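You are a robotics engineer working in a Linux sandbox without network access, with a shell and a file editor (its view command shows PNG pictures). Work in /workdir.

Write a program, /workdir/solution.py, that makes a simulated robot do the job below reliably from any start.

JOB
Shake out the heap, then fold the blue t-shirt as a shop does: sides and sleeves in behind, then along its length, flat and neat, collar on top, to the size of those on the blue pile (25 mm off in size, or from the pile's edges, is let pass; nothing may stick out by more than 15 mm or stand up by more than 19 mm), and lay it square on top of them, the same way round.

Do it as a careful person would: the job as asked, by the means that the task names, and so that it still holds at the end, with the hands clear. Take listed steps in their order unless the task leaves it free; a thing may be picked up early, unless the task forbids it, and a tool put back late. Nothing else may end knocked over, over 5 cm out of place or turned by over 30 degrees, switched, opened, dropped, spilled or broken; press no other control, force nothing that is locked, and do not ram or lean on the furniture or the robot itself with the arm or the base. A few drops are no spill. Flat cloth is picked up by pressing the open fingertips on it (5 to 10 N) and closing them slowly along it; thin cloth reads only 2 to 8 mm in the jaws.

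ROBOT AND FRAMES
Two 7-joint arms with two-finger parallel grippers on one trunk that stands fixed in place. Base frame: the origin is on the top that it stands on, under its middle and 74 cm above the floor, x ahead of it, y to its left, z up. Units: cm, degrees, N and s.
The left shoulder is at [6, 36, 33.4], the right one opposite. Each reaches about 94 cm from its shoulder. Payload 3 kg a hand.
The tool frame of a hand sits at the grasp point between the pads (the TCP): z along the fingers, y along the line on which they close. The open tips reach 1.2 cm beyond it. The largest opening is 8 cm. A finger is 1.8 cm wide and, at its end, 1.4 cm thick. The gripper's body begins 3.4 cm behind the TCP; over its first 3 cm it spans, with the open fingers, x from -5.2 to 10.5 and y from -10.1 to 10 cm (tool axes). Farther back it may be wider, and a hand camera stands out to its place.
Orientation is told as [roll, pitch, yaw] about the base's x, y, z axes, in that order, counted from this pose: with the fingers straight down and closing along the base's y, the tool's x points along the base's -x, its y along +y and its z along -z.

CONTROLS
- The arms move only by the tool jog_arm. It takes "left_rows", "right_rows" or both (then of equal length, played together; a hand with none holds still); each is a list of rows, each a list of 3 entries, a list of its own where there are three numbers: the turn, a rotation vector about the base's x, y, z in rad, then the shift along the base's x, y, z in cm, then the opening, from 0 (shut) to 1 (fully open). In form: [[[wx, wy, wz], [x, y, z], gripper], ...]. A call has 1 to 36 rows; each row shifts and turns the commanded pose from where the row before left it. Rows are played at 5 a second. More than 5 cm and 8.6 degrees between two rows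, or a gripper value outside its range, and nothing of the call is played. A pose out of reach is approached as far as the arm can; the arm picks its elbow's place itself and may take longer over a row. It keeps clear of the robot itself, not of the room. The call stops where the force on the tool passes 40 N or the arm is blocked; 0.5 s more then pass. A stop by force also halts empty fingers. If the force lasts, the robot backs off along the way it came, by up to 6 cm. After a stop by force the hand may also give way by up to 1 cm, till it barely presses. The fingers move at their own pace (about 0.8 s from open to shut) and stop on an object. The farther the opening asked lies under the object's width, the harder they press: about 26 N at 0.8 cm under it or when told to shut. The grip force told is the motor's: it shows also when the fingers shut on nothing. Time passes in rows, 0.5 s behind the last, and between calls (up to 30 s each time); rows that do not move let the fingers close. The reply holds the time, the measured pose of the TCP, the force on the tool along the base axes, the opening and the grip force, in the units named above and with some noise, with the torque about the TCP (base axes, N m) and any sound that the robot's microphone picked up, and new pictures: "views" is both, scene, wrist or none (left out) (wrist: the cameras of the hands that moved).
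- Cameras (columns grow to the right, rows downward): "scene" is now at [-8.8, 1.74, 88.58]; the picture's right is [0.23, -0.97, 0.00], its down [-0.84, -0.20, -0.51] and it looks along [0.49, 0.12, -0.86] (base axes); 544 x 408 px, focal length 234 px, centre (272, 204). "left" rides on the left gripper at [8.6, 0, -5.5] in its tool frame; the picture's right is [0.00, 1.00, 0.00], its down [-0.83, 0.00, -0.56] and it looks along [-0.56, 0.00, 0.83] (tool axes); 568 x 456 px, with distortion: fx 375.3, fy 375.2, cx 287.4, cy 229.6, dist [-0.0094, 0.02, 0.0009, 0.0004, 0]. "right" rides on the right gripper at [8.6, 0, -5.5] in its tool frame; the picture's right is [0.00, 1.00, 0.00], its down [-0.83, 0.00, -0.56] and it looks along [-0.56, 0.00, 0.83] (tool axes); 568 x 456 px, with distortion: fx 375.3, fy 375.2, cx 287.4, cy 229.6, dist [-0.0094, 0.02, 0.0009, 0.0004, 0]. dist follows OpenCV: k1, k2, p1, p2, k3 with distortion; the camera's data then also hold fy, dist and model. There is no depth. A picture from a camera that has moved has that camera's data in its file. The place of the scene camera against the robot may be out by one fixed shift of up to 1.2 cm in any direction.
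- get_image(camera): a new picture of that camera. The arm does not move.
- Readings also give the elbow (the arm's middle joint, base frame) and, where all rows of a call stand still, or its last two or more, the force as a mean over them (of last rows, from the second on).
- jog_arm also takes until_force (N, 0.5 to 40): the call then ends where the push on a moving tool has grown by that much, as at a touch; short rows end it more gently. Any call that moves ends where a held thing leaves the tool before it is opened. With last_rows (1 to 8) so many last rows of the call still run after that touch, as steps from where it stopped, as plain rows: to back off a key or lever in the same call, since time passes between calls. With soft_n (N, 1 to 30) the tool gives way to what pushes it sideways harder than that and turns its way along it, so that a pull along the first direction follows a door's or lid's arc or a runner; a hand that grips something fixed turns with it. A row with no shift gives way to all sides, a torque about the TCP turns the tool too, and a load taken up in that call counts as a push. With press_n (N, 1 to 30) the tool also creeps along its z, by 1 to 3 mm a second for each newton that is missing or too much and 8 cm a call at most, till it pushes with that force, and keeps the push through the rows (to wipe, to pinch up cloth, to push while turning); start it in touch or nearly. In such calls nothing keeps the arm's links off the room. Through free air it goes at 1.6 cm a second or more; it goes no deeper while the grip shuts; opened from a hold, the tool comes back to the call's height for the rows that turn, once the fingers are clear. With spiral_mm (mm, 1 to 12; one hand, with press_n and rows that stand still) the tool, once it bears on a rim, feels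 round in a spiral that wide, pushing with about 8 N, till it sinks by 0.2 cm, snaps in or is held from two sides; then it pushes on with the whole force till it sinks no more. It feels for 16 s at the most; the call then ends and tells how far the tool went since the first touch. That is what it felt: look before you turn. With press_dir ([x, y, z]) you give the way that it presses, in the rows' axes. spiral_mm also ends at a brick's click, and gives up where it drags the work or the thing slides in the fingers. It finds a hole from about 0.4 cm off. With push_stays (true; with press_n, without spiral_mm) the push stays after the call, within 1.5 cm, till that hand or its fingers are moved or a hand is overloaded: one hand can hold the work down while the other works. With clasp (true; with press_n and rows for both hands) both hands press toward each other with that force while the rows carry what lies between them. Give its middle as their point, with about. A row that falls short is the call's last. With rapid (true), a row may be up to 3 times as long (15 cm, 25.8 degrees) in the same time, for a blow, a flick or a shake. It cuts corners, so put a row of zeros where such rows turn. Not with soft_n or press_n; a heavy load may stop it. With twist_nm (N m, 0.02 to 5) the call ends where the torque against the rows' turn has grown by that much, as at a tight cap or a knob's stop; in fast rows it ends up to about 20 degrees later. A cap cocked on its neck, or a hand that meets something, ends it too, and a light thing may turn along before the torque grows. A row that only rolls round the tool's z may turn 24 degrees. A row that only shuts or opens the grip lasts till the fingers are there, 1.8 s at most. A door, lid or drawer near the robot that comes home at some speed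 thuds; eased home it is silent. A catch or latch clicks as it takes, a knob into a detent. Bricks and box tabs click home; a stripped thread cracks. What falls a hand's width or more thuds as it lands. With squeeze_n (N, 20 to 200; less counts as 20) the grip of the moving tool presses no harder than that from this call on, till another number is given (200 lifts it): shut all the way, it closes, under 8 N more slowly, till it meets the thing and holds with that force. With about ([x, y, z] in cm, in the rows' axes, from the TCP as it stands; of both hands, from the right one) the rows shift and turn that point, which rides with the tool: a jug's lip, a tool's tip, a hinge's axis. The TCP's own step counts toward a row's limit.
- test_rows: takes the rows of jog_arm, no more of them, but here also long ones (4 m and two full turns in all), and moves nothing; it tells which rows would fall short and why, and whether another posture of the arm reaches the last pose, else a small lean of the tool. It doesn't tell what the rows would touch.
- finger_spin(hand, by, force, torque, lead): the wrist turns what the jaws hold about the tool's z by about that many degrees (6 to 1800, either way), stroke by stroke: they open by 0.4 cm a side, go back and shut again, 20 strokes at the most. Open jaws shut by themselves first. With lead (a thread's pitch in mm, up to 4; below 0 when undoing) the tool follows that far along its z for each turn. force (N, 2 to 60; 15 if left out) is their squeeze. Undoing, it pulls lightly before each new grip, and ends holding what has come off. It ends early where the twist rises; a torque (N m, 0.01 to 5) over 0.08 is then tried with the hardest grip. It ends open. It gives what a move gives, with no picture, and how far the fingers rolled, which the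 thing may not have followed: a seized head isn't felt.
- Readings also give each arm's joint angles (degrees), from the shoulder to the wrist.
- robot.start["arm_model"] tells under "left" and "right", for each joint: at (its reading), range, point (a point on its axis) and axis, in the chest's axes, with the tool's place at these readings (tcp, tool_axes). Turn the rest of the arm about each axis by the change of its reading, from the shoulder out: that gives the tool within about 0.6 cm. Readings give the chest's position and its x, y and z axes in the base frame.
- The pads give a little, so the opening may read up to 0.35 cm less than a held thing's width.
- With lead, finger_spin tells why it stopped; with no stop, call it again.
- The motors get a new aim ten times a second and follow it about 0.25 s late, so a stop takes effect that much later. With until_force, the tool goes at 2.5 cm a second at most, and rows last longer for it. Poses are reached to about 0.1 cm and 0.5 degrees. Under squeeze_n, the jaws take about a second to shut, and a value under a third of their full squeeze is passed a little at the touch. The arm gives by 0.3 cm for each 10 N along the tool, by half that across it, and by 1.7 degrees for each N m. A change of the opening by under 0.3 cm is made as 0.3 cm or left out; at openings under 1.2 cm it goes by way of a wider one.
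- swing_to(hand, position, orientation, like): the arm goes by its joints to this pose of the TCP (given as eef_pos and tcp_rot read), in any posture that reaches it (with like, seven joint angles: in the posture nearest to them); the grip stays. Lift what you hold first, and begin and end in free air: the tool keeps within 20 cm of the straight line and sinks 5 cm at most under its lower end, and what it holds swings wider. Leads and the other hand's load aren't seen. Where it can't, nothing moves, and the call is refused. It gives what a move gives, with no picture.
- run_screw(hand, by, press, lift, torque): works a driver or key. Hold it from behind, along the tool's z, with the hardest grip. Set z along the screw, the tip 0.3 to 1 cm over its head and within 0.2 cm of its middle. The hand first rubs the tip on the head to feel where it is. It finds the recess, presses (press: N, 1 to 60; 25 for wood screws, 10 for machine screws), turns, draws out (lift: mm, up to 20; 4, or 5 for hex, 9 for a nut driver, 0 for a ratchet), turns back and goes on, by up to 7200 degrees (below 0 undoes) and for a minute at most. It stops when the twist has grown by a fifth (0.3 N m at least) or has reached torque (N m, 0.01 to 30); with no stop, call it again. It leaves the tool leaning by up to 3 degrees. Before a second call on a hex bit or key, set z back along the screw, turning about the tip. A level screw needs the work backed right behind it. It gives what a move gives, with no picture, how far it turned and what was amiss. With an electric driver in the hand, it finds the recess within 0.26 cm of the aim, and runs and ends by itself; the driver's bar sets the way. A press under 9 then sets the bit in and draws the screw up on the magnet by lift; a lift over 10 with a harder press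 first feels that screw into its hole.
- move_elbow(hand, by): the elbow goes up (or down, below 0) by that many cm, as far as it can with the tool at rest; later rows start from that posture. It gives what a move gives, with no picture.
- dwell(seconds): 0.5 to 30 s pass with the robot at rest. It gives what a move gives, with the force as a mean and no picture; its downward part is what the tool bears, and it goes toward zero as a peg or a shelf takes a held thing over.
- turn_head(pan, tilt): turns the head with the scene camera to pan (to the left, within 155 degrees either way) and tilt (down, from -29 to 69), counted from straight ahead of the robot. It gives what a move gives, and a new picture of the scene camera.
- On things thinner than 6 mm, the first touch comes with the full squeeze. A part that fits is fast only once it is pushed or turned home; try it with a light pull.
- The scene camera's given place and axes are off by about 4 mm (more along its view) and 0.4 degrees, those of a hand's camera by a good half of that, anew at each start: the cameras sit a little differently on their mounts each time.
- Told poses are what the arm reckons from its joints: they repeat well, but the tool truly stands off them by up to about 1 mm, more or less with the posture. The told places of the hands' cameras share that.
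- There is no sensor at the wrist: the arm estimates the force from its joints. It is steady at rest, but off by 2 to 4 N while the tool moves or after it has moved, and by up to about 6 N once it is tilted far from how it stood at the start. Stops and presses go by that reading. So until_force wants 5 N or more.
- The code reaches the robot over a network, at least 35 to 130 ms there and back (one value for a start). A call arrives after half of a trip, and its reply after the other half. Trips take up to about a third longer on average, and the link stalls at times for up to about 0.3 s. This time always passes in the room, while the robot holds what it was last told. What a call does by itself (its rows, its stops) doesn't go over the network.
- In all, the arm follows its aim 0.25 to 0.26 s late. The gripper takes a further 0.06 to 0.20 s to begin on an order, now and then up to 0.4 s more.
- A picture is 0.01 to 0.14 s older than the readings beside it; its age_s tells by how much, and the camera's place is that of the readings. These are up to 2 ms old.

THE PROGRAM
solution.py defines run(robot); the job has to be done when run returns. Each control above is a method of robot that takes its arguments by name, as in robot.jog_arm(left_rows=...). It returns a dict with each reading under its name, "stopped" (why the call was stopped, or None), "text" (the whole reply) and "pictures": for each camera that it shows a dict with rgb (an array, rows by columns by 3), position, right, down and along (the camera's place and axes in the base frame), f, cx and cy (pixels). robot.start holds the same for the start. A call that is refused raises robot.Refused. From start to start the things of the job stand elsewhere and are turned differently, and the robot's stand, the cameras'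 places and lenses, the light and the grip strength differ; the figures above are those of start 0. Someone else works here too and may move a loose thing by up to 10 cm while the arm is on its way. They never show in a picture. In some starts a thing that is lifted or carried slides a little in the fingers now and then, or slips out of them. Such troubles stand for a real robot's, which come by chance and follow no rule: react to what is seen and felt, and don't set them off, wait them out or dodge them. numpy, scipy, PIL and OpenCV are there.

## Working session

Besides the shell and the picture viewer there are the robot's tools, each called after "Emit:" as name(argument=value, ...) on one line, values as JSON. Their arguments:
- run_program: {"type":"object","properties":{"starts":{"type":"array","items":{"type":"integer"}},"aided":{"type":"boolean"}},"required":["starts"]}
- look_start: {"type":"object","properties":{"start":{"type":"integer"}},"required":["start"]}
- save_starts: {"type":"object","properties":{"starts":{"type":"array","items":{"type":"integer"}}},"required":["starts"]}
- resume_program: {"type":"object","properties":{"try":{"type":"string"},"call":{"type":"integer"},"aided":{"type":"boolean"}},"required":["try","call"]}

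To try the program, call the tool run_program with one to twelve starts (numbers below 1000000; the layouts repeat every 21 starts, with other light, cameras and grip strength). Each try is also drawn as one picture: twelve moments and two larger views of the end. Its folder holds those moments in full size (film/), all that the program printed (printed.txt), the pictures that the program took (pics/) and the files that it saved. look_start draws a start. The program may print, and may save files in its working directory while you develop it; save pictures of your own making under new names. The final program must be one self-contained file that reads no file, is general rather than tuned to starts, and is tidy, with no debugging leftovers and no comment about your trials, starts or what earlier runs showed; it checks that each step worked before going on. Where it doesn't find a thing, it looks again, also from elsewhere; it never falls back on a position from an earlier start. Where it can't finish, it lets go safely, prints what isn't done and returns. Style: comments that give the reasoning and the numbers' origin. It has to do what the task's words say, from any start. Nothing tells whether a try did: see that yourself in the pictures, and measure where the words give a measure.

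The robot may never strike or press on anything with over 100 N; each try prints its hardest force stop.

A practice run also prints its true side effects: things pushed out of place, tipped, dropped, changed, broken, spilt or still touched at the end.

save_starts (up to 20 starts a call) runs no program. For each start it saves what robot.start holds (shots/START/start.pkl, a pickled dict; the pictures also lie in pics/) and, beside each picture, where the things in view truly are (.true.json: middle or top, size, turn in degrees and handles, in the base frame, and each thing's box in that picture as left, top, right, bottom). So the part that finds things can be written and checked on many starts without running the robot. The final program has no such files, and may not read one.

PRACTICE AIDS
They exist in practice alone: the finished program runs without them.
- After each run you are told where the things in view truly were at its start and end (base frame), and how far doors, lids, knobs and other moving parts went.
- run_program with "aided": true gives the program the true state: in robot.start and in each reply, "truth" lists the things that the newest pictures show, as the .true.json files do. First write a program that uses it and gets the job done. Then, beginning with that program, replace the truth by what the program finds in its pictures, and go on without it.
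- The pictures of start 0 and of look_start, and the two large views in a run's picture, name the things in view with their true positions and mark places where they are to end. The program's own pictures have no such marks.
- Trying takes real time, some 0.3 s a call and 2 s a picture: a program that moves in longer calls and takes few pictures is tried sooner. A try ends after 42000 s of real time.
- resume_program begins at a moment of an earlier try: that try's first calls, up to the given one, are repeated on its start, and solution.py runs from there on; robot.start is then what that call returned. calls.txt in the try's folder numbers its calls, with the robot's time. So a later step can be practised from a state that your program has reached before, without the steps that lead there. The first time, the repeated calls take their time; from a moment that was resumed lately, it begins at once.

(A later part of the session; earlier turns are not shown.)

Emit:
run_program(starts=[0,1,3,4,5,7,8,9,10,11,13,16], aided=true)

```text
start 0: the program crashed; ended at 420 s after 165 calls; force stops 0; side effects: shirt board was pushed out of place; picture: runs/019_start0/film.png
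truly, at the start (base frame, cm): blue t-shirt middle [43.8, 10.8, 4.4], its own corners (two of the hem, then the upper outer ends) [[42.9, 20.2, 0.4], [45.6, 9.8, 0.2], [31.2, 18.9, 1.2], [49.7, 17.7, 0.1]], the middle of its top edge [40.6, -0.1, 0.5], 12% lying open
truly, at the end (base frame, cm): blue t-shirt middle [45.5, -37.1, 4.8], its own corners (two of the hem, then the upper outer ends) [[51.4, -27.0, 0.2], [45.2, -40.2, 2.3], [37.7, -35.0, 7.6], [51.1, -47.0, 0.1]], the middle of its top edge [35.2, -31.0, 0.9], 13% lying open; folded blue t-shirt middle [32.4, 28.4, 3.7], turned 147.0 degrees; folded blue t-shirt middle [33.2, 28.5, 1.7], turned 145.0 degrees; shirt board middle [33.4, 28.2, 0.4], turned 160.0 degrees
e  ('push', array([ 90. ,  10. ,  -1.7, -20.6]), 'to', Rect(30.6 24.3 a=66.7 35.2x27.6))
155 t=401 see_pile  (Rect(30.9 24.7 a=64.0 35.2x27.6), [('folde', [31.2, 25.2, 3.7], 155.0), ('folde', [32.2, 25.1, 1.7], 154.0)])
160 t=413 slide_pile  ('push', array([  0. ,   4. ,   0.7, -10.4]), 'to', Rect(32.4 28.5 a=53.6 35.2x27.6))
161 t=416 see_pile  (Rect(32.1 28.0 a=55.9 35.2x27.6), [('folde', [32.4, 28.4, 3.7], 147.0), ('folde', [33.2, 28.5, 1.7], 145.0)])
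FAILED the pile could not be brought to its place
CAP
Traceback (most recent call last):
  File "solution.py", line 1207, in run
    fetch_pile(bot, Rect((41.3, -19.7), 92, 31.3, 26.8))
    ~~~~~~~~~~^^^^^^^^^^^^^^^^^^^^^^^^^^^^^^^^^^^^^^^^^^
  File "solution.py", line 1164, in g
    r = f(b, *a, **k)
  File "solution.py", line 697, in fetch_pile
    steer(bot, bot.pile.moved((np.clip(x, 40.5, 44), y + 9 + bot.pile.length / 2), 90), y + 3, PILE_TOP)
    ~~~~~^^^^^^^^^^^^^^^^^^^^^^^^^^^^^^^^^^^^^^^^^^^^^^^^^^^^^^^^^^^^^^^^^^^^^^^^^^^^^^^^^^^^^^^^^^^^^^^
  File "solution.py", line 687, in steer
    raise Failed('the pile could not be brought to its place')
<run_path>.Failed: the pile could not be brought to its place

During handling of the above exception, another exception occurred:

Traceback (most recent call last):
  File "solution.py", line 1210, in run
    except Failed as why: print('FAILED', why); withdraw(bot)
                                                ~~~~~~~~^^^^^
  File "solution.py", line 1164, in g
    r = f(b, *a, **k)
  File "solution.py", line 758, in withdraw
    waiting = [h for h in HANDS if not bot.swing(h, start, start[h + '_joint angles'])]
                                       ~~~~~~~~~^^^^^^^^^^^^^^^^^^^^^^^^^^^^^^^^^^^^^^
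  File "solution.py", line 324, in swing
    self.call('swing_to', hand=hand, position=list(readings[hand + '_eef_pos']),
    ~~~~~~~~~^^^^^^^^^^^^^^^^^^^^^^^^^^^^^^^^^^^^^^^^^^^^^^^^^^^^^^^^^^^^^^^^^^^
  File "solution.py", line 1145, in _logged
    if st['time'] > CAP: print('CAP'); raise _Cap
                                       ^^^^^^^^^^
<run_path>._Cap

start 1: the program ran to its end; ended at 129 s after 54 calls; force stops 0; side effects: shirt board was pushed out of place; picture: runs/019_start1/film.png
truly, at the start (base frame, cm): blue t-shirt middle [39.2, 9.2, 4.4], its own corners (two of the hem, then the upper outer ends) [[40.1, -0.2, 0.4], [37.4, 10.2, 0.2], [51.8, 1.1, 1.2], [33.3, 2.3, 0.1]], the middle of its top edge [42.4, 20.1, 0.5], 12% lying open
truly, at the end (base frame, cm): blue t-shirt middle [41.8, -32.4, 5.8], its own corners (two of the hem, then the upper outer ends) [[41.8, -39.0, 0.1], [44.0, -24.1, 1.6], [43.7, -37.5, 12.3], [42.3, -27.1, 0.1]], the middle of its top edge [44.2, -36.7, 5.2], 10% lying open; folded blue t-shirt middle [33.0, 18.2, 3.7], turned -168.0 degrees; folded blue t-shirt middle [33.8, 18.1, 1.7], turned -170.0 degrees; shirt board middle [33.4, 20.2, 0.4], turned -176.0 degrees
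  2 t=3 find_pile Rect(35.2 62.1 a=5.0 35.0x27.5) [('folde', [34.9, 62.1, 3.7], 95.0), ('folde', [34.5, 61.2, 1.7], 93.0)]
  7 t=17 pinch  [('right', array([51.2,  3.8,  1.8]), 0.84, 9.0)]
BEARING 330
 11 t=31 see_pile  (Rect(35.0 62.0 a=4.4 35.0x27.5), [('folde', [34.9, 62.1, 3.7], 95.0), ('folde', [34.5, 61.2, 1.7], 93.0)])
 17 t=55 slide_pile  ('push', array([270. ,  21. ,   3.6,  35.2]), 'to', Rect(46.2 43.9 a=39.6 35.0x27.5))
 18 t=58 see_pile  (Rect(46.9 45.9 a=47.3 35.0x27.5), [('folde', [47.0, 46.1, 3.7], 138.0), ('folde', [47.8, 46.2, 1.7], 136.0)])
 23 t=72 slide_pile  ('push', array([180. ,  10. ,  -1.7,  23. ]), 'to', Rect(40.3 38.3 a=70.4 35.0x27.5))
 25 t=76 see_pile  (Rect(42.4 36.3 a=78.5 35.0x27.5), [('folde', [42.5, 36.2, 3.7], 170.0), ('folde', [42.9, 35.7, 1.7], 167.0)])
 30 t=88 slide_pile  ('push', array([-180. ,   13.9,   -0.2,   11.5]), 'to', Rect(40.8 22.4 a=90.0 35.0x27.5))
 31 t=90 see_pile  (Rect(39.8 21.0 a=87.5 35.0x27.5), [('folde', [39.9, 20.9, 3.7], 178.0), ('folde', [40.0, 20.3, 1.7], 176.0)])
 36 t=101 slide_pile  ('push', array([90. ,  7. ,  1.2,  9.1]), 'to', Rect(32.8 19.6 a=96.6 35.0x27.5))
 37 t=103 see_pile  (Rect(32.7 18.3 a=102.2 35.0x27.5), [('folde', [33.0, 18.2, 3.7], -168.0), ('folde', [33.8, 18.1, 1.7], -170.0)])
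A push went wrong: there is no way to push the pile
 43 t=112 see_pile  (Rect(32.8 18.3 a=101.4 35.0x27.5), [('folde', [33.0, 18.2, 3.7], -168.0), ('folde', [33.8, 18.1, 1.7], -170.0)])
A push went wrong: there is no way to push the pile
 49 t=122 see_pile  (Rect(32.7 18.2 a=102.2 35.0x27.5), [('folde', [33.0, 18.2, 3.7], -168.0), ('folde', [33.8, 18.1, 1.7], -170.0)])
FAILED the pile could not be brought to its place

start 3: the program ran to its end; ended at 172 s after 73 calls; force stops 0; side effects: shirt board was pushed out of place; picture: runs/019_start3/film.png
truly, at the start (base frame, cm): blue t-shirt middle [43.8, 10.8, 4.4], its own corners (two of the hem, then the upper outer ends) [[42.9, 20.2, 0.4], [45.6, 9.8, 0.2], [31.2, 18.9, 1.2], [49.7, 17.7, 0.1]], the middle of its top edge [40.6, -0.1, 0.5], 12% lying open
truly, at the end (base frame, cm): blue t-shirt middle [45.4, -37.5, 4.7], its own corners (two of the hem, then the upper outer ends) [[47.5, -26.7, 0.2], [46.4, -40.4, 1.7], [38.3, -33.4, 11.8], [45.9, -46.4, 0.1]], the middle of its top edge [36.9, -31.1, 2.0], 13% lying open; folded blue t-shirt middle [28.6, 24.2, 3.7], turned 156.0 degrees; shirt board middle [31.7, 26.3, 0.4], turned 151.0 degrees; folded blue t-shirt middle [29.6, 23.9, 1.7], turned 153.0 degrees
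  2 t=3 find_pile Rect(35.3 51.6 a=1.3 35.3x27.7) [('folde', [35.3, 51.8, 3.7], 92.0), ('folde', [34.7, 51.3, 1.7], 89.0)]
  7 t=22 pinch  [('right', array([31. , 16.1,  1.9]), 0.89, 12.7)]
BEARING 330
 11 t=39 see_pile  (Rect(35.1 51.6 a=0.9 35.3x27.7), [('folde', [35.3, 51.8, 3.7], 92.0), ('folde', [34.7, 51.3, 1.7], 89.0)])
 16 t=52 slide_pile  ('push', array([90. , 13. , -2.2, 32.6]), 'to', Rect(33.4 64.7 a=33.5 35.3x27.7))
 17 t=54 see_pile  (Rect(33.3 65.3 a=32.2 35.3x27.7), [('folde', [33.5, 65.4, 3.7], 123.0), ('folde', [33.9, 65.7, 1.7], 121.0)])
 25 t=72 slide_pile  ('push', array([270. ,  13. ,   0. ,  27.3]), 'to', Rect(42.7 56.2 a=59.5 35.3x27.7))
 26 t=76 see_pile  (Rect(42.7 58.0 a=62.2 35.3x27.7), [('folde', [42.9, 58.1, 3.7], 153.0), ('folde', [44.0, 57.9, 1.7], 151.0)])
 31 t=88 slide_pile  ('push', array([90. ,  2. , -0.3,  5. ]), 'to', Rect(41.1 59.1 a=67.2 35.3x27.7))
 32 t=90 see_pile  (Rect(40.4 59.2 a=68.7 35.3x27.7), [('folde', [40.9, 59.3, 3.7], 159.0), ('folde', [42.0, 59.0, 1.7], 156.0)])
 37 t=106 slide_pile  ('push', array([-180. ,   35.9,    7.1,   21.3]), 'to', Rect(40.8 22.6 a=90.0 35.3x27.7))
 39 t=111 see_pile  (Rect(37.9 20.7 a=84.2 35.3x27.7), [('folde', [38.1, 20.7, 3.7], 175.0), ('folde', [37.8, 20.2, 1.7], 173.0)])
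 44 t=124 slide_pile  ('push', array([ 90. ,  10. ,  -1.7, -16.9]), 'to', Rect(28.6 24.8 a=67.3 35.3x27.7))
 45 t=126 see_pile  (Rect(28.3 24.4 a=65.2 35.3x27.7), [('folde', [28.6, 24.2, 3.7], 156.0), ('folde', [29.6, 23.9, 1.7], 153.0), ('shirt', [31.7, 26.3, 0.4], 151.0)])
A push went wrong: a hand did not get where it was sent
 58 t=146 see_pile  (Rect(28.2 24.1 a=65.4 35.3x27.7), [('folde', [28.6, 24.2, 3.7], 156.0), ('folde', [29.6, 23.9, 1.7], 153.0), ('shirt', [31.7, 26.3, 0.4], 151.0)])
A push went wrong: a hand did not get where it was sent
 68 t=164 see_pile  (Rect(28.3 24.1 a=65.2 35.3x27.7), [('folde', [28.6, 24.2, 3.7], 156.0), ('folde', [29.6, 23.9, 1.7], 153.0)])
FAILED the pile could not be brought to its place

start 4: the program ran to its end; ended at 422 s after 157 calls; force stops 0; side effects: shirt board was pushed out of place; picture: runs/019_start4/film.png
truly, at the start (base frame, cm): blue t-shirt middle [43.8, 10.8, 4.4], its own corners (two of the hem, then the upper outer ends) [[42.9, 20.2, 0.4], [45.6, 9.8, 0.2], [31.2, 18.9, 1.2], [49.7, 17.7, 0.1]], the middle of its top edge [40.6, -0.1, 0.5], 12% lying open
truly, at the end (base frame, cm): blue t-shirt middle [43.9, -37.4, 5.3], its own corners (two of the hem, then the upper outer ends) [[50.1, -28.8, 0.2], [39.5, -37.6, 0.8], [37.3, -33.4, 11.0], [44.7, -44.7, 0.1]], the middle of its top edge [36.6, -29.2, 3.2], 11% lying open; folded blue t-shirt middle [29.9, 25.1, 3.7], turned 154.0 degrees; folded blue t-shirt middle [30.9, 25.0, 1.7], turned 152.0 degrees; shirt board middle [32.1, 27.5, 0.4], turned 158.0 degrees
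'push', array([ 90. ,  17. ,   0. , -22.1]), 'to', Rect(41.2 53.5 a=-0.9 34.8x27.2))
 97 t=272 see_pile  (Rect(43.1 52.8 a=-9.4 34.8x27.2), [('folde', [43.3, 53.1, 3.7], 82.0), ('folde', [42.9, 53.1, 1.7], 79.0)])
102 t=282 slide_pile  ('push', array([180. ,  10.4,  -2.1,   3.4]), 'to', Rect(33.1 56.3 a=-6.0 34.8x27.2))
103 t=284 see_pile  (Rect(31.7 56.1 a=-5.1 34.8x27.2), [('folde', [31.7, 56.4, 3.7], 86.0), ('folde', [31.2, 56.6, 1.7], 83.0)])
BEARING 270
104 t=285 see_pile  (Rect(31.8 56.1 a=-4.7 34.8x27.2), [('folde', [31.7, 56.4, 3.7], 86.0), ('folde', [31.2, 56.6, 1.7], 83.0)])
109 t=297 slide_pile  ('push', array([90., 10.,  0., 13.]), 'to', Rect(31.5 66.1 a=8.3 34.8x27.2))
110 t=299 see_pile  (Rect(31.6 66.5 a=6.6 34.8x27.2), [('folde', [31.5, 66.7, 3.7], 97.0), ('folde', [31.2, 65.7, 1.7], 94.0)])
115 t=314 slide_pile  ('push', array([270. ,  21. ,   3.6,  43. ]), 'to', Rect(44.6 49.7 a=49.6 34.8x27.2))
116 t=316 see_pile  (Rect(44.2 49.4 a=50.0 34.8x27.2), [('folde', [44.1, 49.5, 3.7], 141.0), ('folde', [44.8, 49.6, 1.7], 138.0)])
121 t=329 slide_pile  ('push', array([270. ,   2. ,   0. ,   2.6]), 'to', Rect(45.8 48.2 a=52.6 34.8x27.2))
122 t=332 see_pile  (Rect(45.7 48.3 a=53.2 34.8x27.2), [('folde', [45.7, 48.5, 3.7], 144.0), ('folde', [46.5, 48.5, 1.7], 142.0)])
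127 t=346 slide_pile  ('push', array([-180. ,   26.2,    3.5,   36.8]), 'to', Rect(40.8 22.4 a=90.0 34.8x27.2))
129 t=350 see_pile  (Rect(39.5 20.4 a=86.7 34.8x27.2), [('folde', [39.5, 20.5, 3.7], 177.0), ('folde', [39.5, 20.0, 1.7], 175.0)])
134 t=363 slide_pile  ('push', array([ 90. ,  10. ,  -1.7, -20.5]), 'to', Rect(30.2 24.4 a=66.2 34.8x27.2))
135 t=365 see_pile  (Rect(30.9 24.9 a=62.0 34.8x27.2), [('folde', [30.9, 25.0, 3.7], 153.0), ('folde', [31.8, 24.9, 1.7], 150.0)])
141 t=380 slide_pile  ('push', array([ 0. , 21. , -3.6,  0. ]), 'to', Rect(43.9 41.8 a=62.0 34.8x27.2))
142 t=382 see_pile  (Rect(43.8 41.9 a=59.5 34.8x27.2), [('folde', [43.8, 41.9, 3.7], 150.0), ('folde', [44.8, 41.8, 1.7], 148.0)])
147 t=397 slide_pile  ('push', array([-180. ,   19.7,    2.1,   30.5]), 'to', Rect(40.8 22.4 a=90.0 34.8x27.2))
148 t=400 see_pile  (Rect(38.8 20.5 a=87.5 34.8x27.2), [('folde', [38.8, 20.5, 3.7], 178.0), ('folde', [38.8, 20.0, 1.7], 176.0)])
153 t=412 slide_pile  ('push', array([ 90. ,  10. ,  -1.7, -20.5]), 'to', Rect(29.4 24.4 a=67.0 34.8x27.2))
154 t=415 see_pile  (Rect(30.0 25.0 a=63.5 34.8x27.2), [('folde', [29.9, 25.1, 3.7], 154.0), ('folde', [30.9, 25.0, 1.7], 152.0)])
CAP

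start 5: the program ran to its end; ended at 157 s after 68 calls; force stops 0; side effects: shirt board was pushed out of place; picture: runs/019_start5/film.png
truly, at the start (base frame, cm): blue t-shirt middle [43.8, 10.8, 4.4], its own corners (two of the hem, then the upper outer ends) [[42.9, 20.2, 0.4], [45.6, 9.8, 0.2], [31.2, 18.9, 1.2], [49.7, 17.7, 0.1]], the middle of its top edge [40.6, -0.1, 0.5], 12% lying open
truly, at the end (base frame, cm): blue t-shirt middle [45.4, -37.4, 4.9], its own corners (two of the hem, then the upper outer ends) [[52.5, -28.5, 0.2], [46.4, -40.3, 3.0], [38.3, -32.8, 7.7], [52.7, -44.7, 0.1]], the middle of its top edge [35.4, -34.3, 1.9], 12% lying open
  2 t=3 find_pile Rect(33.6 59.0 a=-4.4 35.4x27.6) [('folde', [32.9, 58.9, 3.7], 86.0)]
  7 t=18 pinch  [('right', array([31.3, 16.4,  1.8]), 0.74, 10.6)]
BEARING 330
 11 t=34 see_pile  (Rect(33.3 58.9 a=-4.6 35.4x27.6), [('folde', [32.9, 58.9, 3.7], 86.0), ('folde', [32.4, 59.1, 1.7], 83.0)])
 16 t=52 slide_pile  ('push', array([90. ,  7. , -1.2, 17.6]), 'to', Rect(34.0 66.0 a=12.9 35.4x27.6))
 17 t=54 see_pile  (Rect(33.5 66.7 a=13.3 35.4x27.6), [('folde', [33.3, 66.4, 3.7], 103.0), ('folde', [33.2, 65.5, 1.7], 100.0)])
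 23 t=70 slide_pile  ('push', array([270. ,  17. ,   0. ,  35.7]), 'to', Rect(42.3 52.1 a=49.0 35.4x27.6))
 24 t=74 see_pile  (Rect(43.1 54.0 a=53.6 35.4x27.6), [('folde', [42.8, 53.9, 3.7], 144.0), ('folde', [43.6, 53.9, 1.7], 141.0)])
 29 t=88 slide_pile  ('push', array([270. ,   2. ,  -0.3,   2.6]), 'to', Rect(44.5 52.6 a=56.2 35.4x27.6))
 30 t=90 see_pile  (Rect(44.4 53.0 a=57.3 35.4x27.6), [('folde', [44.2, 52.9, 3.7], 148.0), ('folde', [45.2, 52.8, 1.7], 145.0)])
 36 t=106 slide_pile  ('push', array([-180. ,   30.2,    5.1,   32.7]), 'to', Rect(40.8 22.6 a=90.0 35.4x27.6))
 37 t=108 see_pile  (Rect(41.0 21.4 a=91.5 35.4x27.6), [('folde', [40.9, 21.2, 3.7], -178.0), ('folde', [41.5, 20.7, 1.7], 179.0)])
 42 t=121 slide_pile  ('push', array([ 90. ,  13. ,   0. , -27.3]), 'to', Rect(28.3 24.1 a=64.1 35.4x27.6))
 43 t=122 see_pile  (Rect(27.6 23.2 a=63.9 35.4x27.6), [('folde', [27.5, 23.0, 3.7], 155.0), ('folde', [28.6, 22.8, 1.7], 152.0)])
A push went wrong: a hand did not get where it was sent
 57 t=141 see_pile  (Rect(27.7 23.2 a=64.1 35.4x27.6), [('folde', [27.5, 23.0, 3.7], 155.0), ('folde', [28.6, 22.8, 1.7], 152.0)])
A push went wrong: there is no way to push the pile
 63 t=150 see_pile  (Rect(27.6 23.2 a=64.1 35.4x27.6), [('folde', [27.5, 23.0, 3.7], 155.0), ('folde', [28.6, 22.8, 1.7], 152.0)])
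FAILED the pile could not be brought to its place

start 7: the program ran to its end; ended at 420 s after 153 calls; force stops 0; side effects: none; picture: runs/019_start7/film.png
truly, at the start (base frame, cm): blue t-shirt middle [43.8, 10.8, 4.4], its own corners (two of the hem, then the upper outer ends) [[42.9, 20.2, 0.4], [45.6, 9.8, 0.2], [31.2, 18.9, 1.2], [49.7, 17.7, 0.1]], the middle of its top edge [40.6, -0.1, 0.5], 12% lying open
truly, at the end (base frame, cm): blue t-shirt middle [45.1, -37.4, 5.1], its own corners (two of the hem, then the upper outer ends) [[52.0, -28.8, 0.2], [43.0, -43.1, 2.5], [38.0, -36.5, 9.9], [52.4, -43.6, 0.1]], the middle of its top edge [37.2, -31.5, 1.4], 12% lying open; shirt board middle [38.3, 57.1, 0.4], turned 95.0 degrees; folded blue t-shirt middle [36.5, 58.1, 1.7], turned 84.0 degrees; folded blue t-shirt middle [37.0, 58.0, 3.7], turned 86.0 degrees
1 35.5x27.8), [('folde', [44.2, 51.7, 3.7], 150.0), ('folde', [45.2, 51.6, 1.7], 147.0)])
 93 t=252 slide_pile  ('push', array([-180. ,   28.8,    4.1,   30.9]), 'to', Rect(40.8 22.7 a=90.0 35.5x27.8))
 94 t=254 see_pile  (Rect(40.8 21.0 a=91.0 35.5x27.8), [('folde', [40.7, 21.2, 3.7], -178.0), ('folde', [41.1, 20.7, 1.7], 179.0)])
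 99 t=265 slide_pile  ('push', array([90. ,  7. , -1.2,  9.1]), 'to', Rect(33.7 21.5 a=100.1 35.5x27.8))
100 t=267 see_pile  (Rect(33.4 21.2 a=98.7 35.5x27.8), [('folde', [33.3, 21.5, 3.7], -171.0), ('folde', [34.7, 21.2, 1.7], -173.0)])
106 t=285 slide_pile  ('push', array([270. ,  13. ,   2.2,  26.9]), 'to', Rect(44.6 28.1 a=125.6 35.5x27.8))
107 t=288 see_pile  (Rect(43.5 28.1 a=126.6 35.5x27.8), [('folde', [43.6, 28.5, 3.7], -142.0), ('folde', [43.4, 28.9, 1.7], -145.0)])
112 t=300 slide_pile  ('push', array([  0. ,  10. ,   1.7, -13. ]), 'to', Rect(37.1 35.9 a=113.6 35.5x27.8))
113 t=302 see_pile  (Rect(37.4 35.9 a=112.4 35.5x27.8), [('folde', [37.6, 35.9, 3.7], -157.0), ('folde', [37.3, 36.1, 1.7], -160.0)])
119 t=318 slide_pile  ('push', array([-180. ,   13.6,    0.7,  -22.4]), 'to', Rect(40.8 22.7 a=90.0 35.5x27.8))
120 t=320 see_pile  (Rect(41.6 21.4 a=91.2 35.5x27.8), [('folde', [41.5, 21.6, 3.7], -178.0), ('folde', [42.1, 21.1, 1.7], 180.0)])
FETCHED
125 t=341 slide_pile  ('push', array([180. ,   2. ,   0. ,  -4.4]), 'to', Rect(41.6 19.4 a=86.8 35.5x27.8))
126 t=343 see_pile  (Rect(41.5 18.1 a=87.4 35.5x27.8), [('folde', [41.5, 18.4, 3.7], 178.0), ('folde', [41.6, 17.9, 1.7], 176.0)])
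131 t=365 slide_pile  ('push', array([  0. ,  13. ,   2.2, -33.8]), 'to', Rect(43.7 31.1 a=53.6 35.5x27.8))
132 t=368 see_pile  (Rect(41.8 32.4 a=63.8 35.5x27.8), [('folde', [41.7, 32.7, 3.7], 155.0), ('folde', [42.7, 32.5, 1.7], 152.0)])
137 t=381 slide_pile  ('push', array([ 0. ,  7. ,  1.2, -9.1]), 'to', Rect(44.4 39.1 a=54.7 35.5x27.8))
138 t=385 see_pile  (Rect(45.5 37.9 a=50.0 35.5x27.8), [('folde', [45.3, 38.2, 3.7], 141.0), ('folde', [46.0, 38.2, 1.7], 138.0)])
143 t=399 slide_pile  ('push', array([ 90. ,  21. ,  -3.6, -43.5]), 'to', Rect(38.7 58.1 a=6.5 35.5x27.8))
144 t=401 see_pile  (Rect(42.0 56.8 a=-5.8 35.5x27.8), [('folde', [42.0, 57.2, 3.7], 85.0), ('folde', [41.5, 57.4, 1.7], 82.0)])
149 t=412 slide_pile  ('push', array([180. ,   4. ,  -0.7,   0. ]), 'to', Rect(38.1 57.8 a=-5.8 35.5x27.8))
150 t=414 see_pile  (Rect(37.3 57.6 a=-4.6 35.5x27.8), [('folde', [37.0, 58.0, 3.7], 86.0), ('folde', [36.5, 58.1, 1.7], 84.0)])
CAP

start 8: the program ran to its end; ended at 150 s after 60 calls; force stops 0; side effects: shirt board was pushed out of place; picture: runs/019_start8/film.png
truly, at the start (base frame, cm): blue t-shirt middle [43.8, 10.8, 4.4], its own corners (two of the hem, then the upper outer ends) [[42.9, 20.2, 0.4], [45.6, 9.8, 0.2], [31.2, 18.9, 1.2], [49.7, 17.7, 0.1]], the middle of its top edge [40.6, -0.1, 0.5], 12% lying open
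truly, at the end (base frame, cm): blue t-shirt middle [43.1, -37.2, 3.5], its own corners (two of the hem, then the upper outer ends) [[46.4, -27.3, 0.2], [49.2, -38.7, 2.3], [33.8, -33.6, 0.1], [53.9, -43.3, 0.1]], the middle of its top edge [35.8, -40.2, 0.6], 15% lying open; folded blue t-shirt middle [28.7, 22.6, 3.7], turned 155.0 degrees
  2 t=3 find_pile Rect(32.4 59.7 a=14.3 35.2x27.6) [('folde', [31.9, 59.4, 3.7], 105.0)]
  7 t=22 pinch  [('right', array([31.5, 16.4,  1.8]), 0.8, 9.8)]
BEARING 330
 11 t=38 see_pile  (Rect(32.1 59.7 a=13.9 35.2x27.6), [('folde', [31.9, 59.4, 3.7], 105.0), ('folde', [31.8, 58.7, 1.7], 102.0)])
 17 t=57 slide_pile  ('push', array([270. ,  17. ,   2.9,  28.7]), 'to', Rect(42.7 46.1 a=42.5 35.2x27.6))
 18 t=60 see_pile  (Rect(42.8 47.2 a=45.0 35.2x27.6), [('folde', [42.5, 46.8, 3.7], 136.0), ('folde', [43.2, 46.9, 1.7], 133.0)])
 23 t=74 slide_pile  ('push', array([180. ,  13. ,  -2.2,  30. ]), 'to', Rect(34.4 37.0 a=75.1 35.2x27.6))
 24 t=76 see_pile  (Rect(35.1 35.5 a=77.8 35.2x27.6), [('folde', [35.1, 35.2, 3.7], 168.0), ('folde', [35.6, 34.8, 1.7], 166.0)])
 30 t=90 slide_pile  ('push', array([ 0. ,  7. , -1.2,  9.1]), 'to', Rect(37.2 42.3 a=86.9 35.2x27.6))
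 31 t=93 see_pile  (Rect(36.8 43.0 a=85.6 35.2x27.6), [('folde', [36.8, 42.7, 3.7], 176.0), ('folde', [36.6, 42.2, 1.7], 174.0)])
 36 t=106 slide_pile  ('push', array([-180. ,   20.2,    4. ,    4.4]), 'to', Rect(40.1 22.6 a=90.0 35.2x27.6))
 37 t=108 see_pile  (Rect(38.8 21.4 a=87.1 35.2x27.6), [('folde', [38.8, 21.1, 3.7], 178.0), ('folde', [38.9, 20.6, 1.7], 175.0)])
 42 t=121 slide_pile  ('push', array([ 90. ,  10. ,   0. , -20.9]), 'to', Rect(29.1 23.7 a=66.2 35.2x27.6))
 43 t=123 see_pile  (Rect(28.7 23.0 a=64.1 35.2x27.6), [('folde', [28.7, 22.6, 3.7], 155.0), ('folde', [29.7, 22.4, 1.7], 152.0)])
A push went wrong: there is no way to push the pile
 49 t=133 see_pile  (Rect(28.7 23.0 a=64.1 35.2x27.6), [('folde', [28.7, 22.6, 3.7], 155.0), ('folde', [29.7, 22.4, 1.7], 152.0)])
A push went wrong: there is no way to push the pile
 55 t=142 see_pile  (Rect(28.7 23.0 a=64.1 35.2x27.6), [('folde', [28.7, 22.6, 3.7], 155.0), ('folde', [29.7, 22.4, 1.7], 152.0)])
FAILED the pile could not be brought to its place

start 9: the program crashed; ended at 422 s after 175 calls; force stops 1, the hardest at 40 N; side effects: shirt board was pushed out of place; picture: runs/019_start9/film.png
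truly, at the start (base frame, cm): blue t-shirt middle [39.2, 9.2, 4.4], its own corners (two of the hem, then the upper outer ends) [[40.1, -0.2, 0.4], [37.4, 10.2, 0.2], [51.8, 1.1, 1.2], [33.3, 2.3, 0.1]], the middle of its top edge [42.4, 20.1, 0.5], 12% lying open
truly, at the end (base frame, cm): blue t-shirt middle [42.7, -32.8, 5.6], its own corners (two of the hem, then the upper outer ends) [[42.1, -37.8, 0.1], [45.9, -25.1, 2.3], [45.7, -37.9, 13.0], [45.2, -27.7, 0.1]], the middle of its top edge [46.4, -37.8, 5.3], 11% lying open; folded blue t-shirt middle [27.6, 23.5, 3.7], turned 152.0 degrees; shirt board middle [30.8, 25.0, 0.4], turned 148.0 degrees; folded blue t-shirt middle [28.6, 23.4, 1.7], turned 149.0 degrees
4x27.7), [('folde', [27.6, 23.5, 3.7], 152.0), ('folde', [28.6, 23.4, 1.7], 149.0)])
A push went wrong: a hand did not get where it was sent
158 t=398 see_pile  (Rect(27.5 23.7 a=61.0 35.4x27.7), [('folde', [27.6, 23.5, 3.7], 152.0), ('folde', [28.6, 23.4, 1.7], 149.0)])
A push went wrong: a hand did not get where it was sent
171 t=417 see_pile  (Rect(27.4 23.8 a=60.8 35.4x27.7), [('folde', [27.6, 23.5, 3.7], 152.0), ('folde', [28.6, 23.4, 1.7], 149.0)])
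FAILED the pile could not be brought to its place
CAP
Traceback (most recent call last):
  File "solution.py", line 1207, in run
    fetch_pile(bot, Rect((41.3, -19.7), 92, 31.3, 26.8))
    ~~~~~~~~~~^^^^^^^^^^^^^^^^^^^^^^^^^^^^^^^^^^^^^^^^^^
  File "solution.py", line 1164, in g
    r = f(b, *a, **k)
  File "solution.py", line 697, in fetch_pile
    steer(bot, bot.pile.moved((np.clip(x, 40.5, 44), y + 9 + bot.pile.length / 2), 90), y + 3, PILE_TOP)
    ~~~~~^^^^^^^^^^^^^^^^^^^^^^^^^^^^^^^^^^^^^^^^^^^^^^^^^^^^^^^^^^^^^^^^^^^^^^^^^^^^^^^^^^^^^^^^^^^^^^^
  File "solution.py", line 687, in steer
    raise Failed('the pile could not be brought to its place')
<run_path>.Failed: the pile could not be brought to its place

During handling of the above exception, another exception occurred:

Traceback (most recent call last):
  File "solution.py", line 1210, in run
    except Failed as why: print('FAILED', why); withdraw(bot)
                                                ~~~~~~~~^^^^^
  File "solution.py", line 1164, in g
    r = f(b, *a, **k)
  File "solution.py", line 758, in withdraw
    waiting = [h for h in HANDS if not bot.swing(h, start, start[h + '_joint angles'])]
                                       ~~~~~~~~~^^^^^^^^^^^^^^^^^^^^^^^^^^^^^^^^^^^^^^
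  File "solution.py", line 324, in swing
    self.call('swing_to', hand=hand, position=list(readings[hand + '_eef_pos']),
    ~~~~~~~~~^^^^^^^^^^^^^^^^^^^^^^^^^^^^^^^^^^^^^^^^^^^^^^^^^^^^^^^^^^^^^^^^^^^
  File "solution.py", line 1145, in _logged
    if st['time'] > CAP: print('CAP'); raise _Cap
                                       ^^^^^^^^^^
<run_path>._Cap

start 10: the program ran to its end; ended at 351 s after 138 calls; force stops 0; side effects: shirt board was pushed out of place; picture: runs/019_start10/film.png
truly, at the start (base frame, cm): blue t-shirt middle [43.8, 10.8, 4.4], its own corners (two of the hem, then the upper outer ends) [[42.9, 20.2, 0.4], [45.6, 9.8, 0.2], [31.2, 18.9, 1.2], [49.7, 17.7, 0.1]], the middle of its top edge [40.6, -0.1, 0.5], 12% lying open
truly, at the end (base frame, cm): blue t-shirt middle [43.8, -38.1, 4.8], its own corners (two of the hem, then the upper outer ends) [[44.7, -21.5, 0.2], [44.8, -42.3, 1.6], [40.8, -33.1, 11.5], [45.4, -42.0, 0.1]], the middle of its top edge [35.2, -32.2, 1.2], 13% lying open
([ 90. ,  21. ,  -3.6, -35.7]), 'to', Rect(32.9 60.8 a=24.2 35.6x27.8))
 76 t=212 see_pile  (Rect(35.4 61.3 a=13.1 35.6x27.8), [('folde', [35.8, 61.0, 3.7], 104.0), ('folde', [35.7, 60.2, 1.7], 101.0)])
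 82 t=225 slide_pile  ('push', array([270. ,   7. ,   0. ,  -9.1]), 'to', Rect(36.4 54.4 a=4.0 35.6x27.8))
 83 t=227 see_pile  (Rect(34.6 55.7 a=-0.2 35.6x27.8), [('folde', [34.8, 55.8, 3.7], 91.0), ('folde', [34.3, 55.4, 1.7], 88.0)])
 88 t=238 slide_pile  ('push', array([270. ,   4. ,   0.7,   5.2]), 'to', Rect(35.4 51.8 a=5.0 35.6x27.8))
 89 t=241 see_pile  (Rect(35.2 52.7 a=7.8 35.6x27.8), [('folde', [35.5, 52.7, 3.7], 99.0), ('folde', [35.3, 51.3, 1.7], 96.0)])
 94 t=254 slide_pile  ('push', array([-90. ,   4.5,  -0.5,  -8.4]), 'to', Rect(35.0 48.2 a=-0.6 35.6x27.8))
 95 t=256 see_pile  (Rect(34.6 48.7 a=-1.7 35.6x27.8), [('folde', [35.0, 48.7, 3.7], 89.0), ('folde', [34.5, 48.5, 1.7], 87.0)])
BEARING 270
 96 t=257 see_pile  (Rect(34.6 48.9 a=-1.7 35.6x27.8), [('folde', [35.0, 48.7, 3.7], 89.0), ('folde', [34.5, 48.5, 1.7], 87.0)])
101 t=271 slide_pile  ('push', array([90. , 13. , -2.2, 33.8]), 'to', Rect(33.4 62.0 a=32.1 35.6x27.8))
102 t=272 see_pile  (Rect(33.4 63.4 a=30.9 35.6x27.8), [('folde', [33.9, 63.1, 3.7], 121.0), ('folde', [34.2, 63.5, 1.7], 119.0)])
107 t=286 slide_pile  ('push', array([270. ,  17. ,   0. ,  22.1]), 'to', Rect(44.7 50.8 a=53.0 35.6x27.8))
108 t=289 see_pile  (Rect(44.3 52.0 a=54.2 35.6x27.8), [('folde', [44.6, 51.8, 3.7], 145.0), ('folde', [45.5, 51.8, 1.7], 142.0)])
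113 t=304 slide_pile  ('push', array([-180. ,   28.9,    5.6,   35.8]), 'to', Rect(40.8 22.7 a=90.0 35.6x27.8))
114 t=306 see_pile  (Rect(41.8 21.7 a=96.5 35.6x27.8), [('folde', [42.4, 21.6, 3.7], -173.0), ('folde', [43.6, 21.3, 1.7], -175.0)])
119 t=319 slide_pile  ('push', array([ 90. ,  13. ,  -2.2, -27. ]), 'to', Rect(29.1 25.5 a=69.5 35.6x27.8))
121 t=323 see_pile  (Rect(28.0 24.1 a=68.6 35.6x27.8), [('folde', [28.5, 23.8, 3.7], 159.0), ('folde', [29.7, 23.6, 1.7], 157.0), ('shirt', [31.6, 26.0, 0.4], 154.0)])
A push went wrong: there is no way to push the pile
127 t=333 see_pile  (Rect(28.0 24.2 a=68.4 35.6x27.8), [('folde', [28.5, 23.8, 3.7], 159.0), ('folde', [29.7, 23.6, 1.7], 157.0)])
A push went wrong: there is no way to push the pile
133 t=343 see_pile  (Rect(28.2 24.1 a=68.6 35.6x27.8), [('folde', [28.5, 23.8, 3.7], 159.0), ('folde', [29.7, 23.6, 1.7], 157.0), ('shirt', [31.6, 26.0, 0.4], 154.0)])
FAILED the pile could not be brought to its place

start 11: the program ran to its end; ended at 138 s after 52 calls; force stops 0; side effects: shirt board was pushed out of place; picture: runs/019_start11/film.png
truly, at the start (base frame, cm): blue t-shirt middle [43.8, 10.8, 4.4], its own corners (two of the hem, then the upper outer ends) [[42.9, 20.2, 0.4], [45.6, 9.8, 0.2], [31.2, 18.9, 1.2], [49.7, 17.7, 0.1]], the middle of its top edge [40.6, -0.1, 0.5], 12% lying open
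truly, at the end (base frame, cm): blue t-shirt middle [44.5, -36.2, 3.7], its own corners (two of the hem, then the upper outer ends) [[46.2, -23.0, 0.2], [44.5, -39.8, 2.0], [33.4, -34.5, 2.9], [51.9, -42.7, 0.1]], the middle of its top edge [39.1, -30.0, 2.9], 15% lying open; folded blue t-shirt middle [42.2, 35.9, 3.7], turned 170.0 degrees; folded blue t-shirt middle [42.6, 35.5, 1.7], turned 167.0 degrees; shirt board middle [42.7, 38.5, 0.4], turned 157.0 degrees
  2 t=3 find_pile Rect(32.6 62.6 a=-12.1 35.5x27.7) [('folde', [32.3, 62.8, 3.7], 78.0)]
  7 t=18 pinch  [('right', array([31.2, 16.7,  2. ]), 0.43, 12.2)]
BEARING 330
 11 t=34 see_pile  (Rect(32.1 62.7 a=-12.7 35.5x27.7), [('folde', [32.3, 62.8, 3.7], 78.0), ('folde', [31.9, 62.3, 1.7], 76.0)])
 16 t=52 slide_pile  ('push', array([90. ,  4. , -0.7, 10.1]), 'to', Rect(33.3 66.6 a=-2.7 35.5x27.7))
 17 t=54 see_pile  (Rect(33.2 66.8 a=-2.5 35.5x27.7), [('folde', [33.4, 67.0, 3.7], 88.0), ('folde', [32.9, 66.9, 1.7], 86.0)])
 22 t=75 slide_pile  ('push', array([270. ,  26. ,   4.4,  44.1]), 'to', Rect(46.0 43.8 a=41.6 35.5x27.7))
 23 t=79 see_pile  (Rect(46.4 45.7 a=48.5 35.5x27.7), [('folde', [46.7, 45.7, 3.7], 139.0), ('folde', [47.4, 45.8, 1.7], 136.0)])
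 28 t=92 slide_pile  ('push', array([180. ,  10. ,  -1.7,  23.2]), 'to', Rect(39.9 37.9 a=71.7 35.5x27.7))
 29 t=95 see_pile  (Rect(42.0 35.9 a=78.8 35.5x27.7), [('folde', [42.2, 35.9, 3.7], 170.0), ('folde', [42.6, 35.5, 1.7], 167.0), ('shirt', [42.7, 38.5, 0.4], 157.0)])
A push went wrong: something lies where the fingers should go down
 38 t=114 see_pile  (Rect(41.8 35.8 a=78.8 35.5x27.7), [('folde', [42.2, 35.9, 3.7], 170.0), ('folde', [42.6, 35.5, 1.7], 167.0)])
A push went wrong: something lies where the fingers should go down
 47 t=131 see_pile  (Rect(42.0 35.9 a=78.6 35.5x27.7), [('folde', [42.2, 35.9, 3.7], 170.0), ('folde', [42.6, 35.5, 1.7], 167.0)])
FAILED the pile could not be brought to its place

start 13: the program ran to its end; ended at 421 s after 149 calls; force stops 0; side effects: shirt board was pushed out of place; picture: runs/019_start13/film.png
truly, at the start (base frame, cm): blue t-shirt middle [39.2, 9.2, 4.4], its own corners (two of the hem, then the upper outer ends) [[40.1, -0.2, 0.4], [37.4, 10.2, 0.2], [51.8, 1.1, 1.2], [33.3, 2.3, 0.1]], the middle of its top edge [42.4, 20.1, 0.5], 12% lying open
truly, at the end (base frame, cm): blue t-shirt middle [41.3, -35.6, 4.1], its own corners (two of the hem, then the upper outer ends) [[50.9, -37.5, 0.2], [42.4, -24.4, 1.8], [46.0, -48.8, 0.3], [38.5, -27.1, 0.1]], the middle of its top edge [48.7, -34.6, 7.6], 13% lying open; folded blue t-shirt middle [39.6, 12.5, 3.7], turned 164.0 degrees; shirt board middle [39.5, 15.1, 0.4], turned 170.0 degrees; folded blue t-shirt middle [40.5, 12.1, 1.7], turned 161.0 degrees
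 array([ 90. ,  21. ,  -3.6, -27.3]), 'to', Rect(37.3 58.2 a=9.7 35.2x27.5))
 87 t=254 see_pile  (Rect(40.1 57.8 a=-0.7 35.2x27.5), [('folde', [39.7, 57.8, 3.7], 90.0), ('folde', [39.1, 57.5, 1.7], 87.0)])
 92 t=265 slide_pile  ('push', array([180. ,   7.1,  -0.9,  -3.6]), 'to', Rect(33.0 59.1 a=-4.3 35.2x27.5))
 93 t=268 see_pile  (Rect(32.4 58.8 a=-3.9 35.2x27.5), [('folde', [31.9, 58.9, 3.7], 87.0), ('folde', [31.4, 59.0, 1.7], 85.0)])
BEARING 270
 94 t=269 see_pile  (Rect(32.4 58.7 a=-3.7 35.2x27.5), [('folde', [31.9, 58.9, 3.7], 87.0), ('folde', [31.4, 59.0, 1.7], 85.0)])
 99 t=281 slide_pile  ('push', array([90. ,  7. , -1.2,  9.1]), 'to', Rect(33.5 65.8 a=5.4 35.2x27.5))
100 t=283 see_pile  (Rect(33.3 66.2 a=3.7 35.2x27.5), [('folde', [32.7, 66.2, 3.7], 95.0), ('folde', [32.3, 65.4, 1.7], 92.0)])
105 t=299 slide_pile  ('push', array([270. ,  21. ,   3.6,  43.3]), 'to', Rect(45.5 48.7 a=47.0 35.2x27.5))
106 t=301 see_pile  (Rect(44.7 48.0 a=47.5 35.2x27.5), [('folde', [44.1, 48.0, 3.7], 138.0), ('folde', [44.8, 48.0, 1.7], 136.0)])
111 t=313 slide_pile  ('push', array([270. ,   2. ,  -0.3,   2.6]), 'to', Rect(45.9 46.4 a=50.1 35.2x27.5))
112 t=316 see_pile  (Rect(45.9 46.1 a=48.6 35.2x27.5), [('folde', [45.5, 46.2, 3.7], 140.0), ('folde', [46.2, 46.2, 1.7], 137.0)])
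117 t=330 slide_pile  ('push', array([-180. ,   23.8,    3.5,   39.9]), 'to', Rect(40.4 22.6 a=88.5 35.2x27.5))
119 t=334 see_pile  (Rect(40.3 20.9 a=87.6 35.2x27.5), [('folde', [39.9, 20.9, 3.7], 179.0), ('folde', [40.0, 20.4, 1.7], 176.0)])
124 t=347 slide_pile  ('push', array([ 90. ,  10. ,  -1.7, -20.6]), 'to', Rect(30.9 24.7 a=67.0 35.2x27.5))
125 t=350 see_pile  (Rect(31.5 24.6 a=64.1 35.2x27.5), [('folde', [31.0, 24.5, 3.7], 155.0), ('folde', [32.0, 24.3, 1.7], 152.0)])
131 t=366 slide_pile  ('push', array([ 0. ,  7. , -1.2, -9.1]), 'to', Rect(36.0 30.0 a=55.0 35.2x27.5))
132 t=369 see_pile  (Rect(35.0 31.0 a=59.1 35.2x27.5), [('folde', [34.6, 30.9, 3.7], 150.0), ('folde', [35.5, 30.8, 1.7], 147.0)])
137 t=382 slide_pile  ('push', array([ 0. , 10. , -1.7, 26. ]), 'to', Rect(39.7 40.0 a=85.1 35.2x27.5))
138 t=385 see_pile  (Rect(41.0 40.7 a=77.9 35.2x27.5), [('folde', [40.6, 40.7, 3.7], 169.0), ('folde', [41.0, 40.3, 1.7], 166.0)])
143 t=398 slide_pile  ('push', array([-180. ,   18.1,    1.7,   12.1]), 'to', Rect(40.8 22.6 a=90.0 35.2x27.5))
144 t=401 see_pile  (Rect(39.7 21.1 a=87.5 35.2x27.5), [('folde', [39.2, 21.1, 3.7], 179.0), ('folde', [39.3, 20.6, 1.7], 176.0)])
FETCHED
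CAP

start 16: the program ran to its end; ended at 423 s after 158 calls; force stops 0; side effects: shirt board was pushed out of place; picture: runs/019_start16/film.png
truly, at the start (base frame, cm): blue t-shirt middle [43.8, 10.8, 4.4], its own corners (two of the hem, then the upper outer ends) [[42.9, 20.2, 0.4], [45.6, 9.8, 0.2], [31.2, 18.9, 1.2], [49.7, 17.7, 0.1]], the middle of its top edge [40.6, -0.1, 0.5], 12% lying open
truly, at the end (base frame, cm): blue t-shirt middle [44.4, -37.6, 4.8], its own corners (two of the hem, then the upper outer ends) [[49.6, -27.8, 0.2], [46.1, -39.9, 2.5], [37.3, -32.5, 8.2], [53.4, -45.0, 0.1]], the middle of its top edge [35.0, -39.5, 0.2], 13% lying open; shirt board middle [40.8, 28.8, 0.4], turned 154.0 degrees; folded blue t-shirt middle [40.3, 30.3, 3.7], turned 145.0 degrees; folded blue t-shirt middle [41.2, 30.3, 1.7], turned 143.0 degrees
35.4 62.6 a=2.1 35.1x27.4), [('folde', [35.1, 62.7, 3.7], 93.0), ('folde', [34.7, 62.0, 1.7], 91.0)])
 98 t=263 slide_pile  ('push', array([90. ,  4. ,  0. , 10.2]), 'to', Rect(34.9 66.5 a=12.3 35.1x27.4))
 99 t=265 see_pile  (Rect(35.0 67.1 a=11.2 35.1x27.4), [('folde', [34.6, 67.1, 3.7], 103.0), ('folde', [34.4, 66.2, 1.7], 100.0)])
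104 t=279 slide_pile  ('push', array([270. ,  17. ,   0. ,  43.3]), 'to', Rect(44.2 52.8 a=54.6 35.1x27.4))
105 t=282 see_pile  (Rect(44.2 52.4 a=53.3 35.1x27.4), [('folde', [43.9, 52.4, 3.7], 144.0), ('folde', [44.7, 52.4, 1.7], 142.0)])
110 t=296 slide_pile  ('push', array([-180. ,   29.5,    5.9,   36.7]), 'to', Rect(40.5 22.5 a=90.0 35.1x27.4))
112 t=300 see_pile  (Rect(39.3 21.0 a=86.9 35.1x27.4), [('folde', [39.1, 20.8, 3.7], 178.0), ('folde', [39.1, 20.3, 1.7], 175.0)])
117 t=314 slide_pile  ('push', array([ 90. ,  10. ,  -1.7, -20.6]), 'to', Rect(30.0 24.9 a=66.3 35.1x27.4))
118 t=315 see_pile  (Rect(29.8 24.5 a=64.0 35.1x27.4), [('folde', [29.7, 24.3, 3.7], 155.0), ('folde', [30.7, 24.1, 1.7], 152.0)])
124 t=329 slide_pile  ('push', array([ 0. ,  7. , -1.2, -9.1]), 'to', Rect(34.4 29.9 a=54.9 35.1x27.4))
125 t=332 see_pile  (Rect(34.3 30.3 a=56.2 35.1x27.4), [('folde', [34.0, 30.2, 3.7], 147.0), ('folde', [34.9, 30.1, 1.7], 144.0)])
130 t=345 slide_pile  ('push', array([ 0. , 10. , -1.7, 26. ]), 'to', Rect(39.4 39.0 a=82.2 35.1x27.4))
131 t=348 see_pile  (Rect(40.8 39.7 a=78.6 35.1x27.4), [('folde', [40.6, 39.6, 3.7], 170.0), ('folde', [40.9, 39.2, 1.7], 167.0)])
136 t=361 slide_pile  ('push', array([-180. ,   17.1,    1.6,   11.4]), 'to', Rect(40.8 22.5 a=90.0 35.1x27.4))
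137 t=363 see_pile  (Rect(39.4 21.1 a=88.1 35.1x27.4), [('folde', [39.2, 20.9, 3.7], 179.0), ('folde', [39.3, 20.4, 1.7], 176.0)])
FETCHED
142 t=383 slide_pile  ('push', array([180. ,   4. ,   0.7,  -5.2]), 'to', Rect(39.8 17.0 a=82.9 35.1x27.4))
143 t=385 see_pile  (Rect(39.5 15.8 a=82.9 35.1x27.4), [('folde', [39.4, 15.7, 3.7], 173.0), ('folde', [39.2, 15.2, 1.7], 171.0)])
148 t=398 slide_pile  ('push', array([ 90. ,   4. ,   0. , -10.2]), 'to', Rect(35.5 16.7 a=72.7 35.1x27.4))
149 t=399 see_pile  (Rect(35.6 16.6 a=72.5 35.1x27.4), [('folde', [35.5, 16.5, 3.7], 163.0), ('folde', [36.5, 16.2, 1.7], 161.0)])
154 t=412 slide_pile  ('push', array([  0. ,  13. ,   0. , -28.5]), 'to', Rect(42.5 27.7 a=44.0 35.1x27.4))
155 t=415 see_pile  (Rect(40.6 30.3 a=54.4 35.1x27.4), [('folde', [40.3, 30.3, 3.7], 145.0), ('folde', [41.2, 30.3, 1.7], 143.0)])
CAP
```

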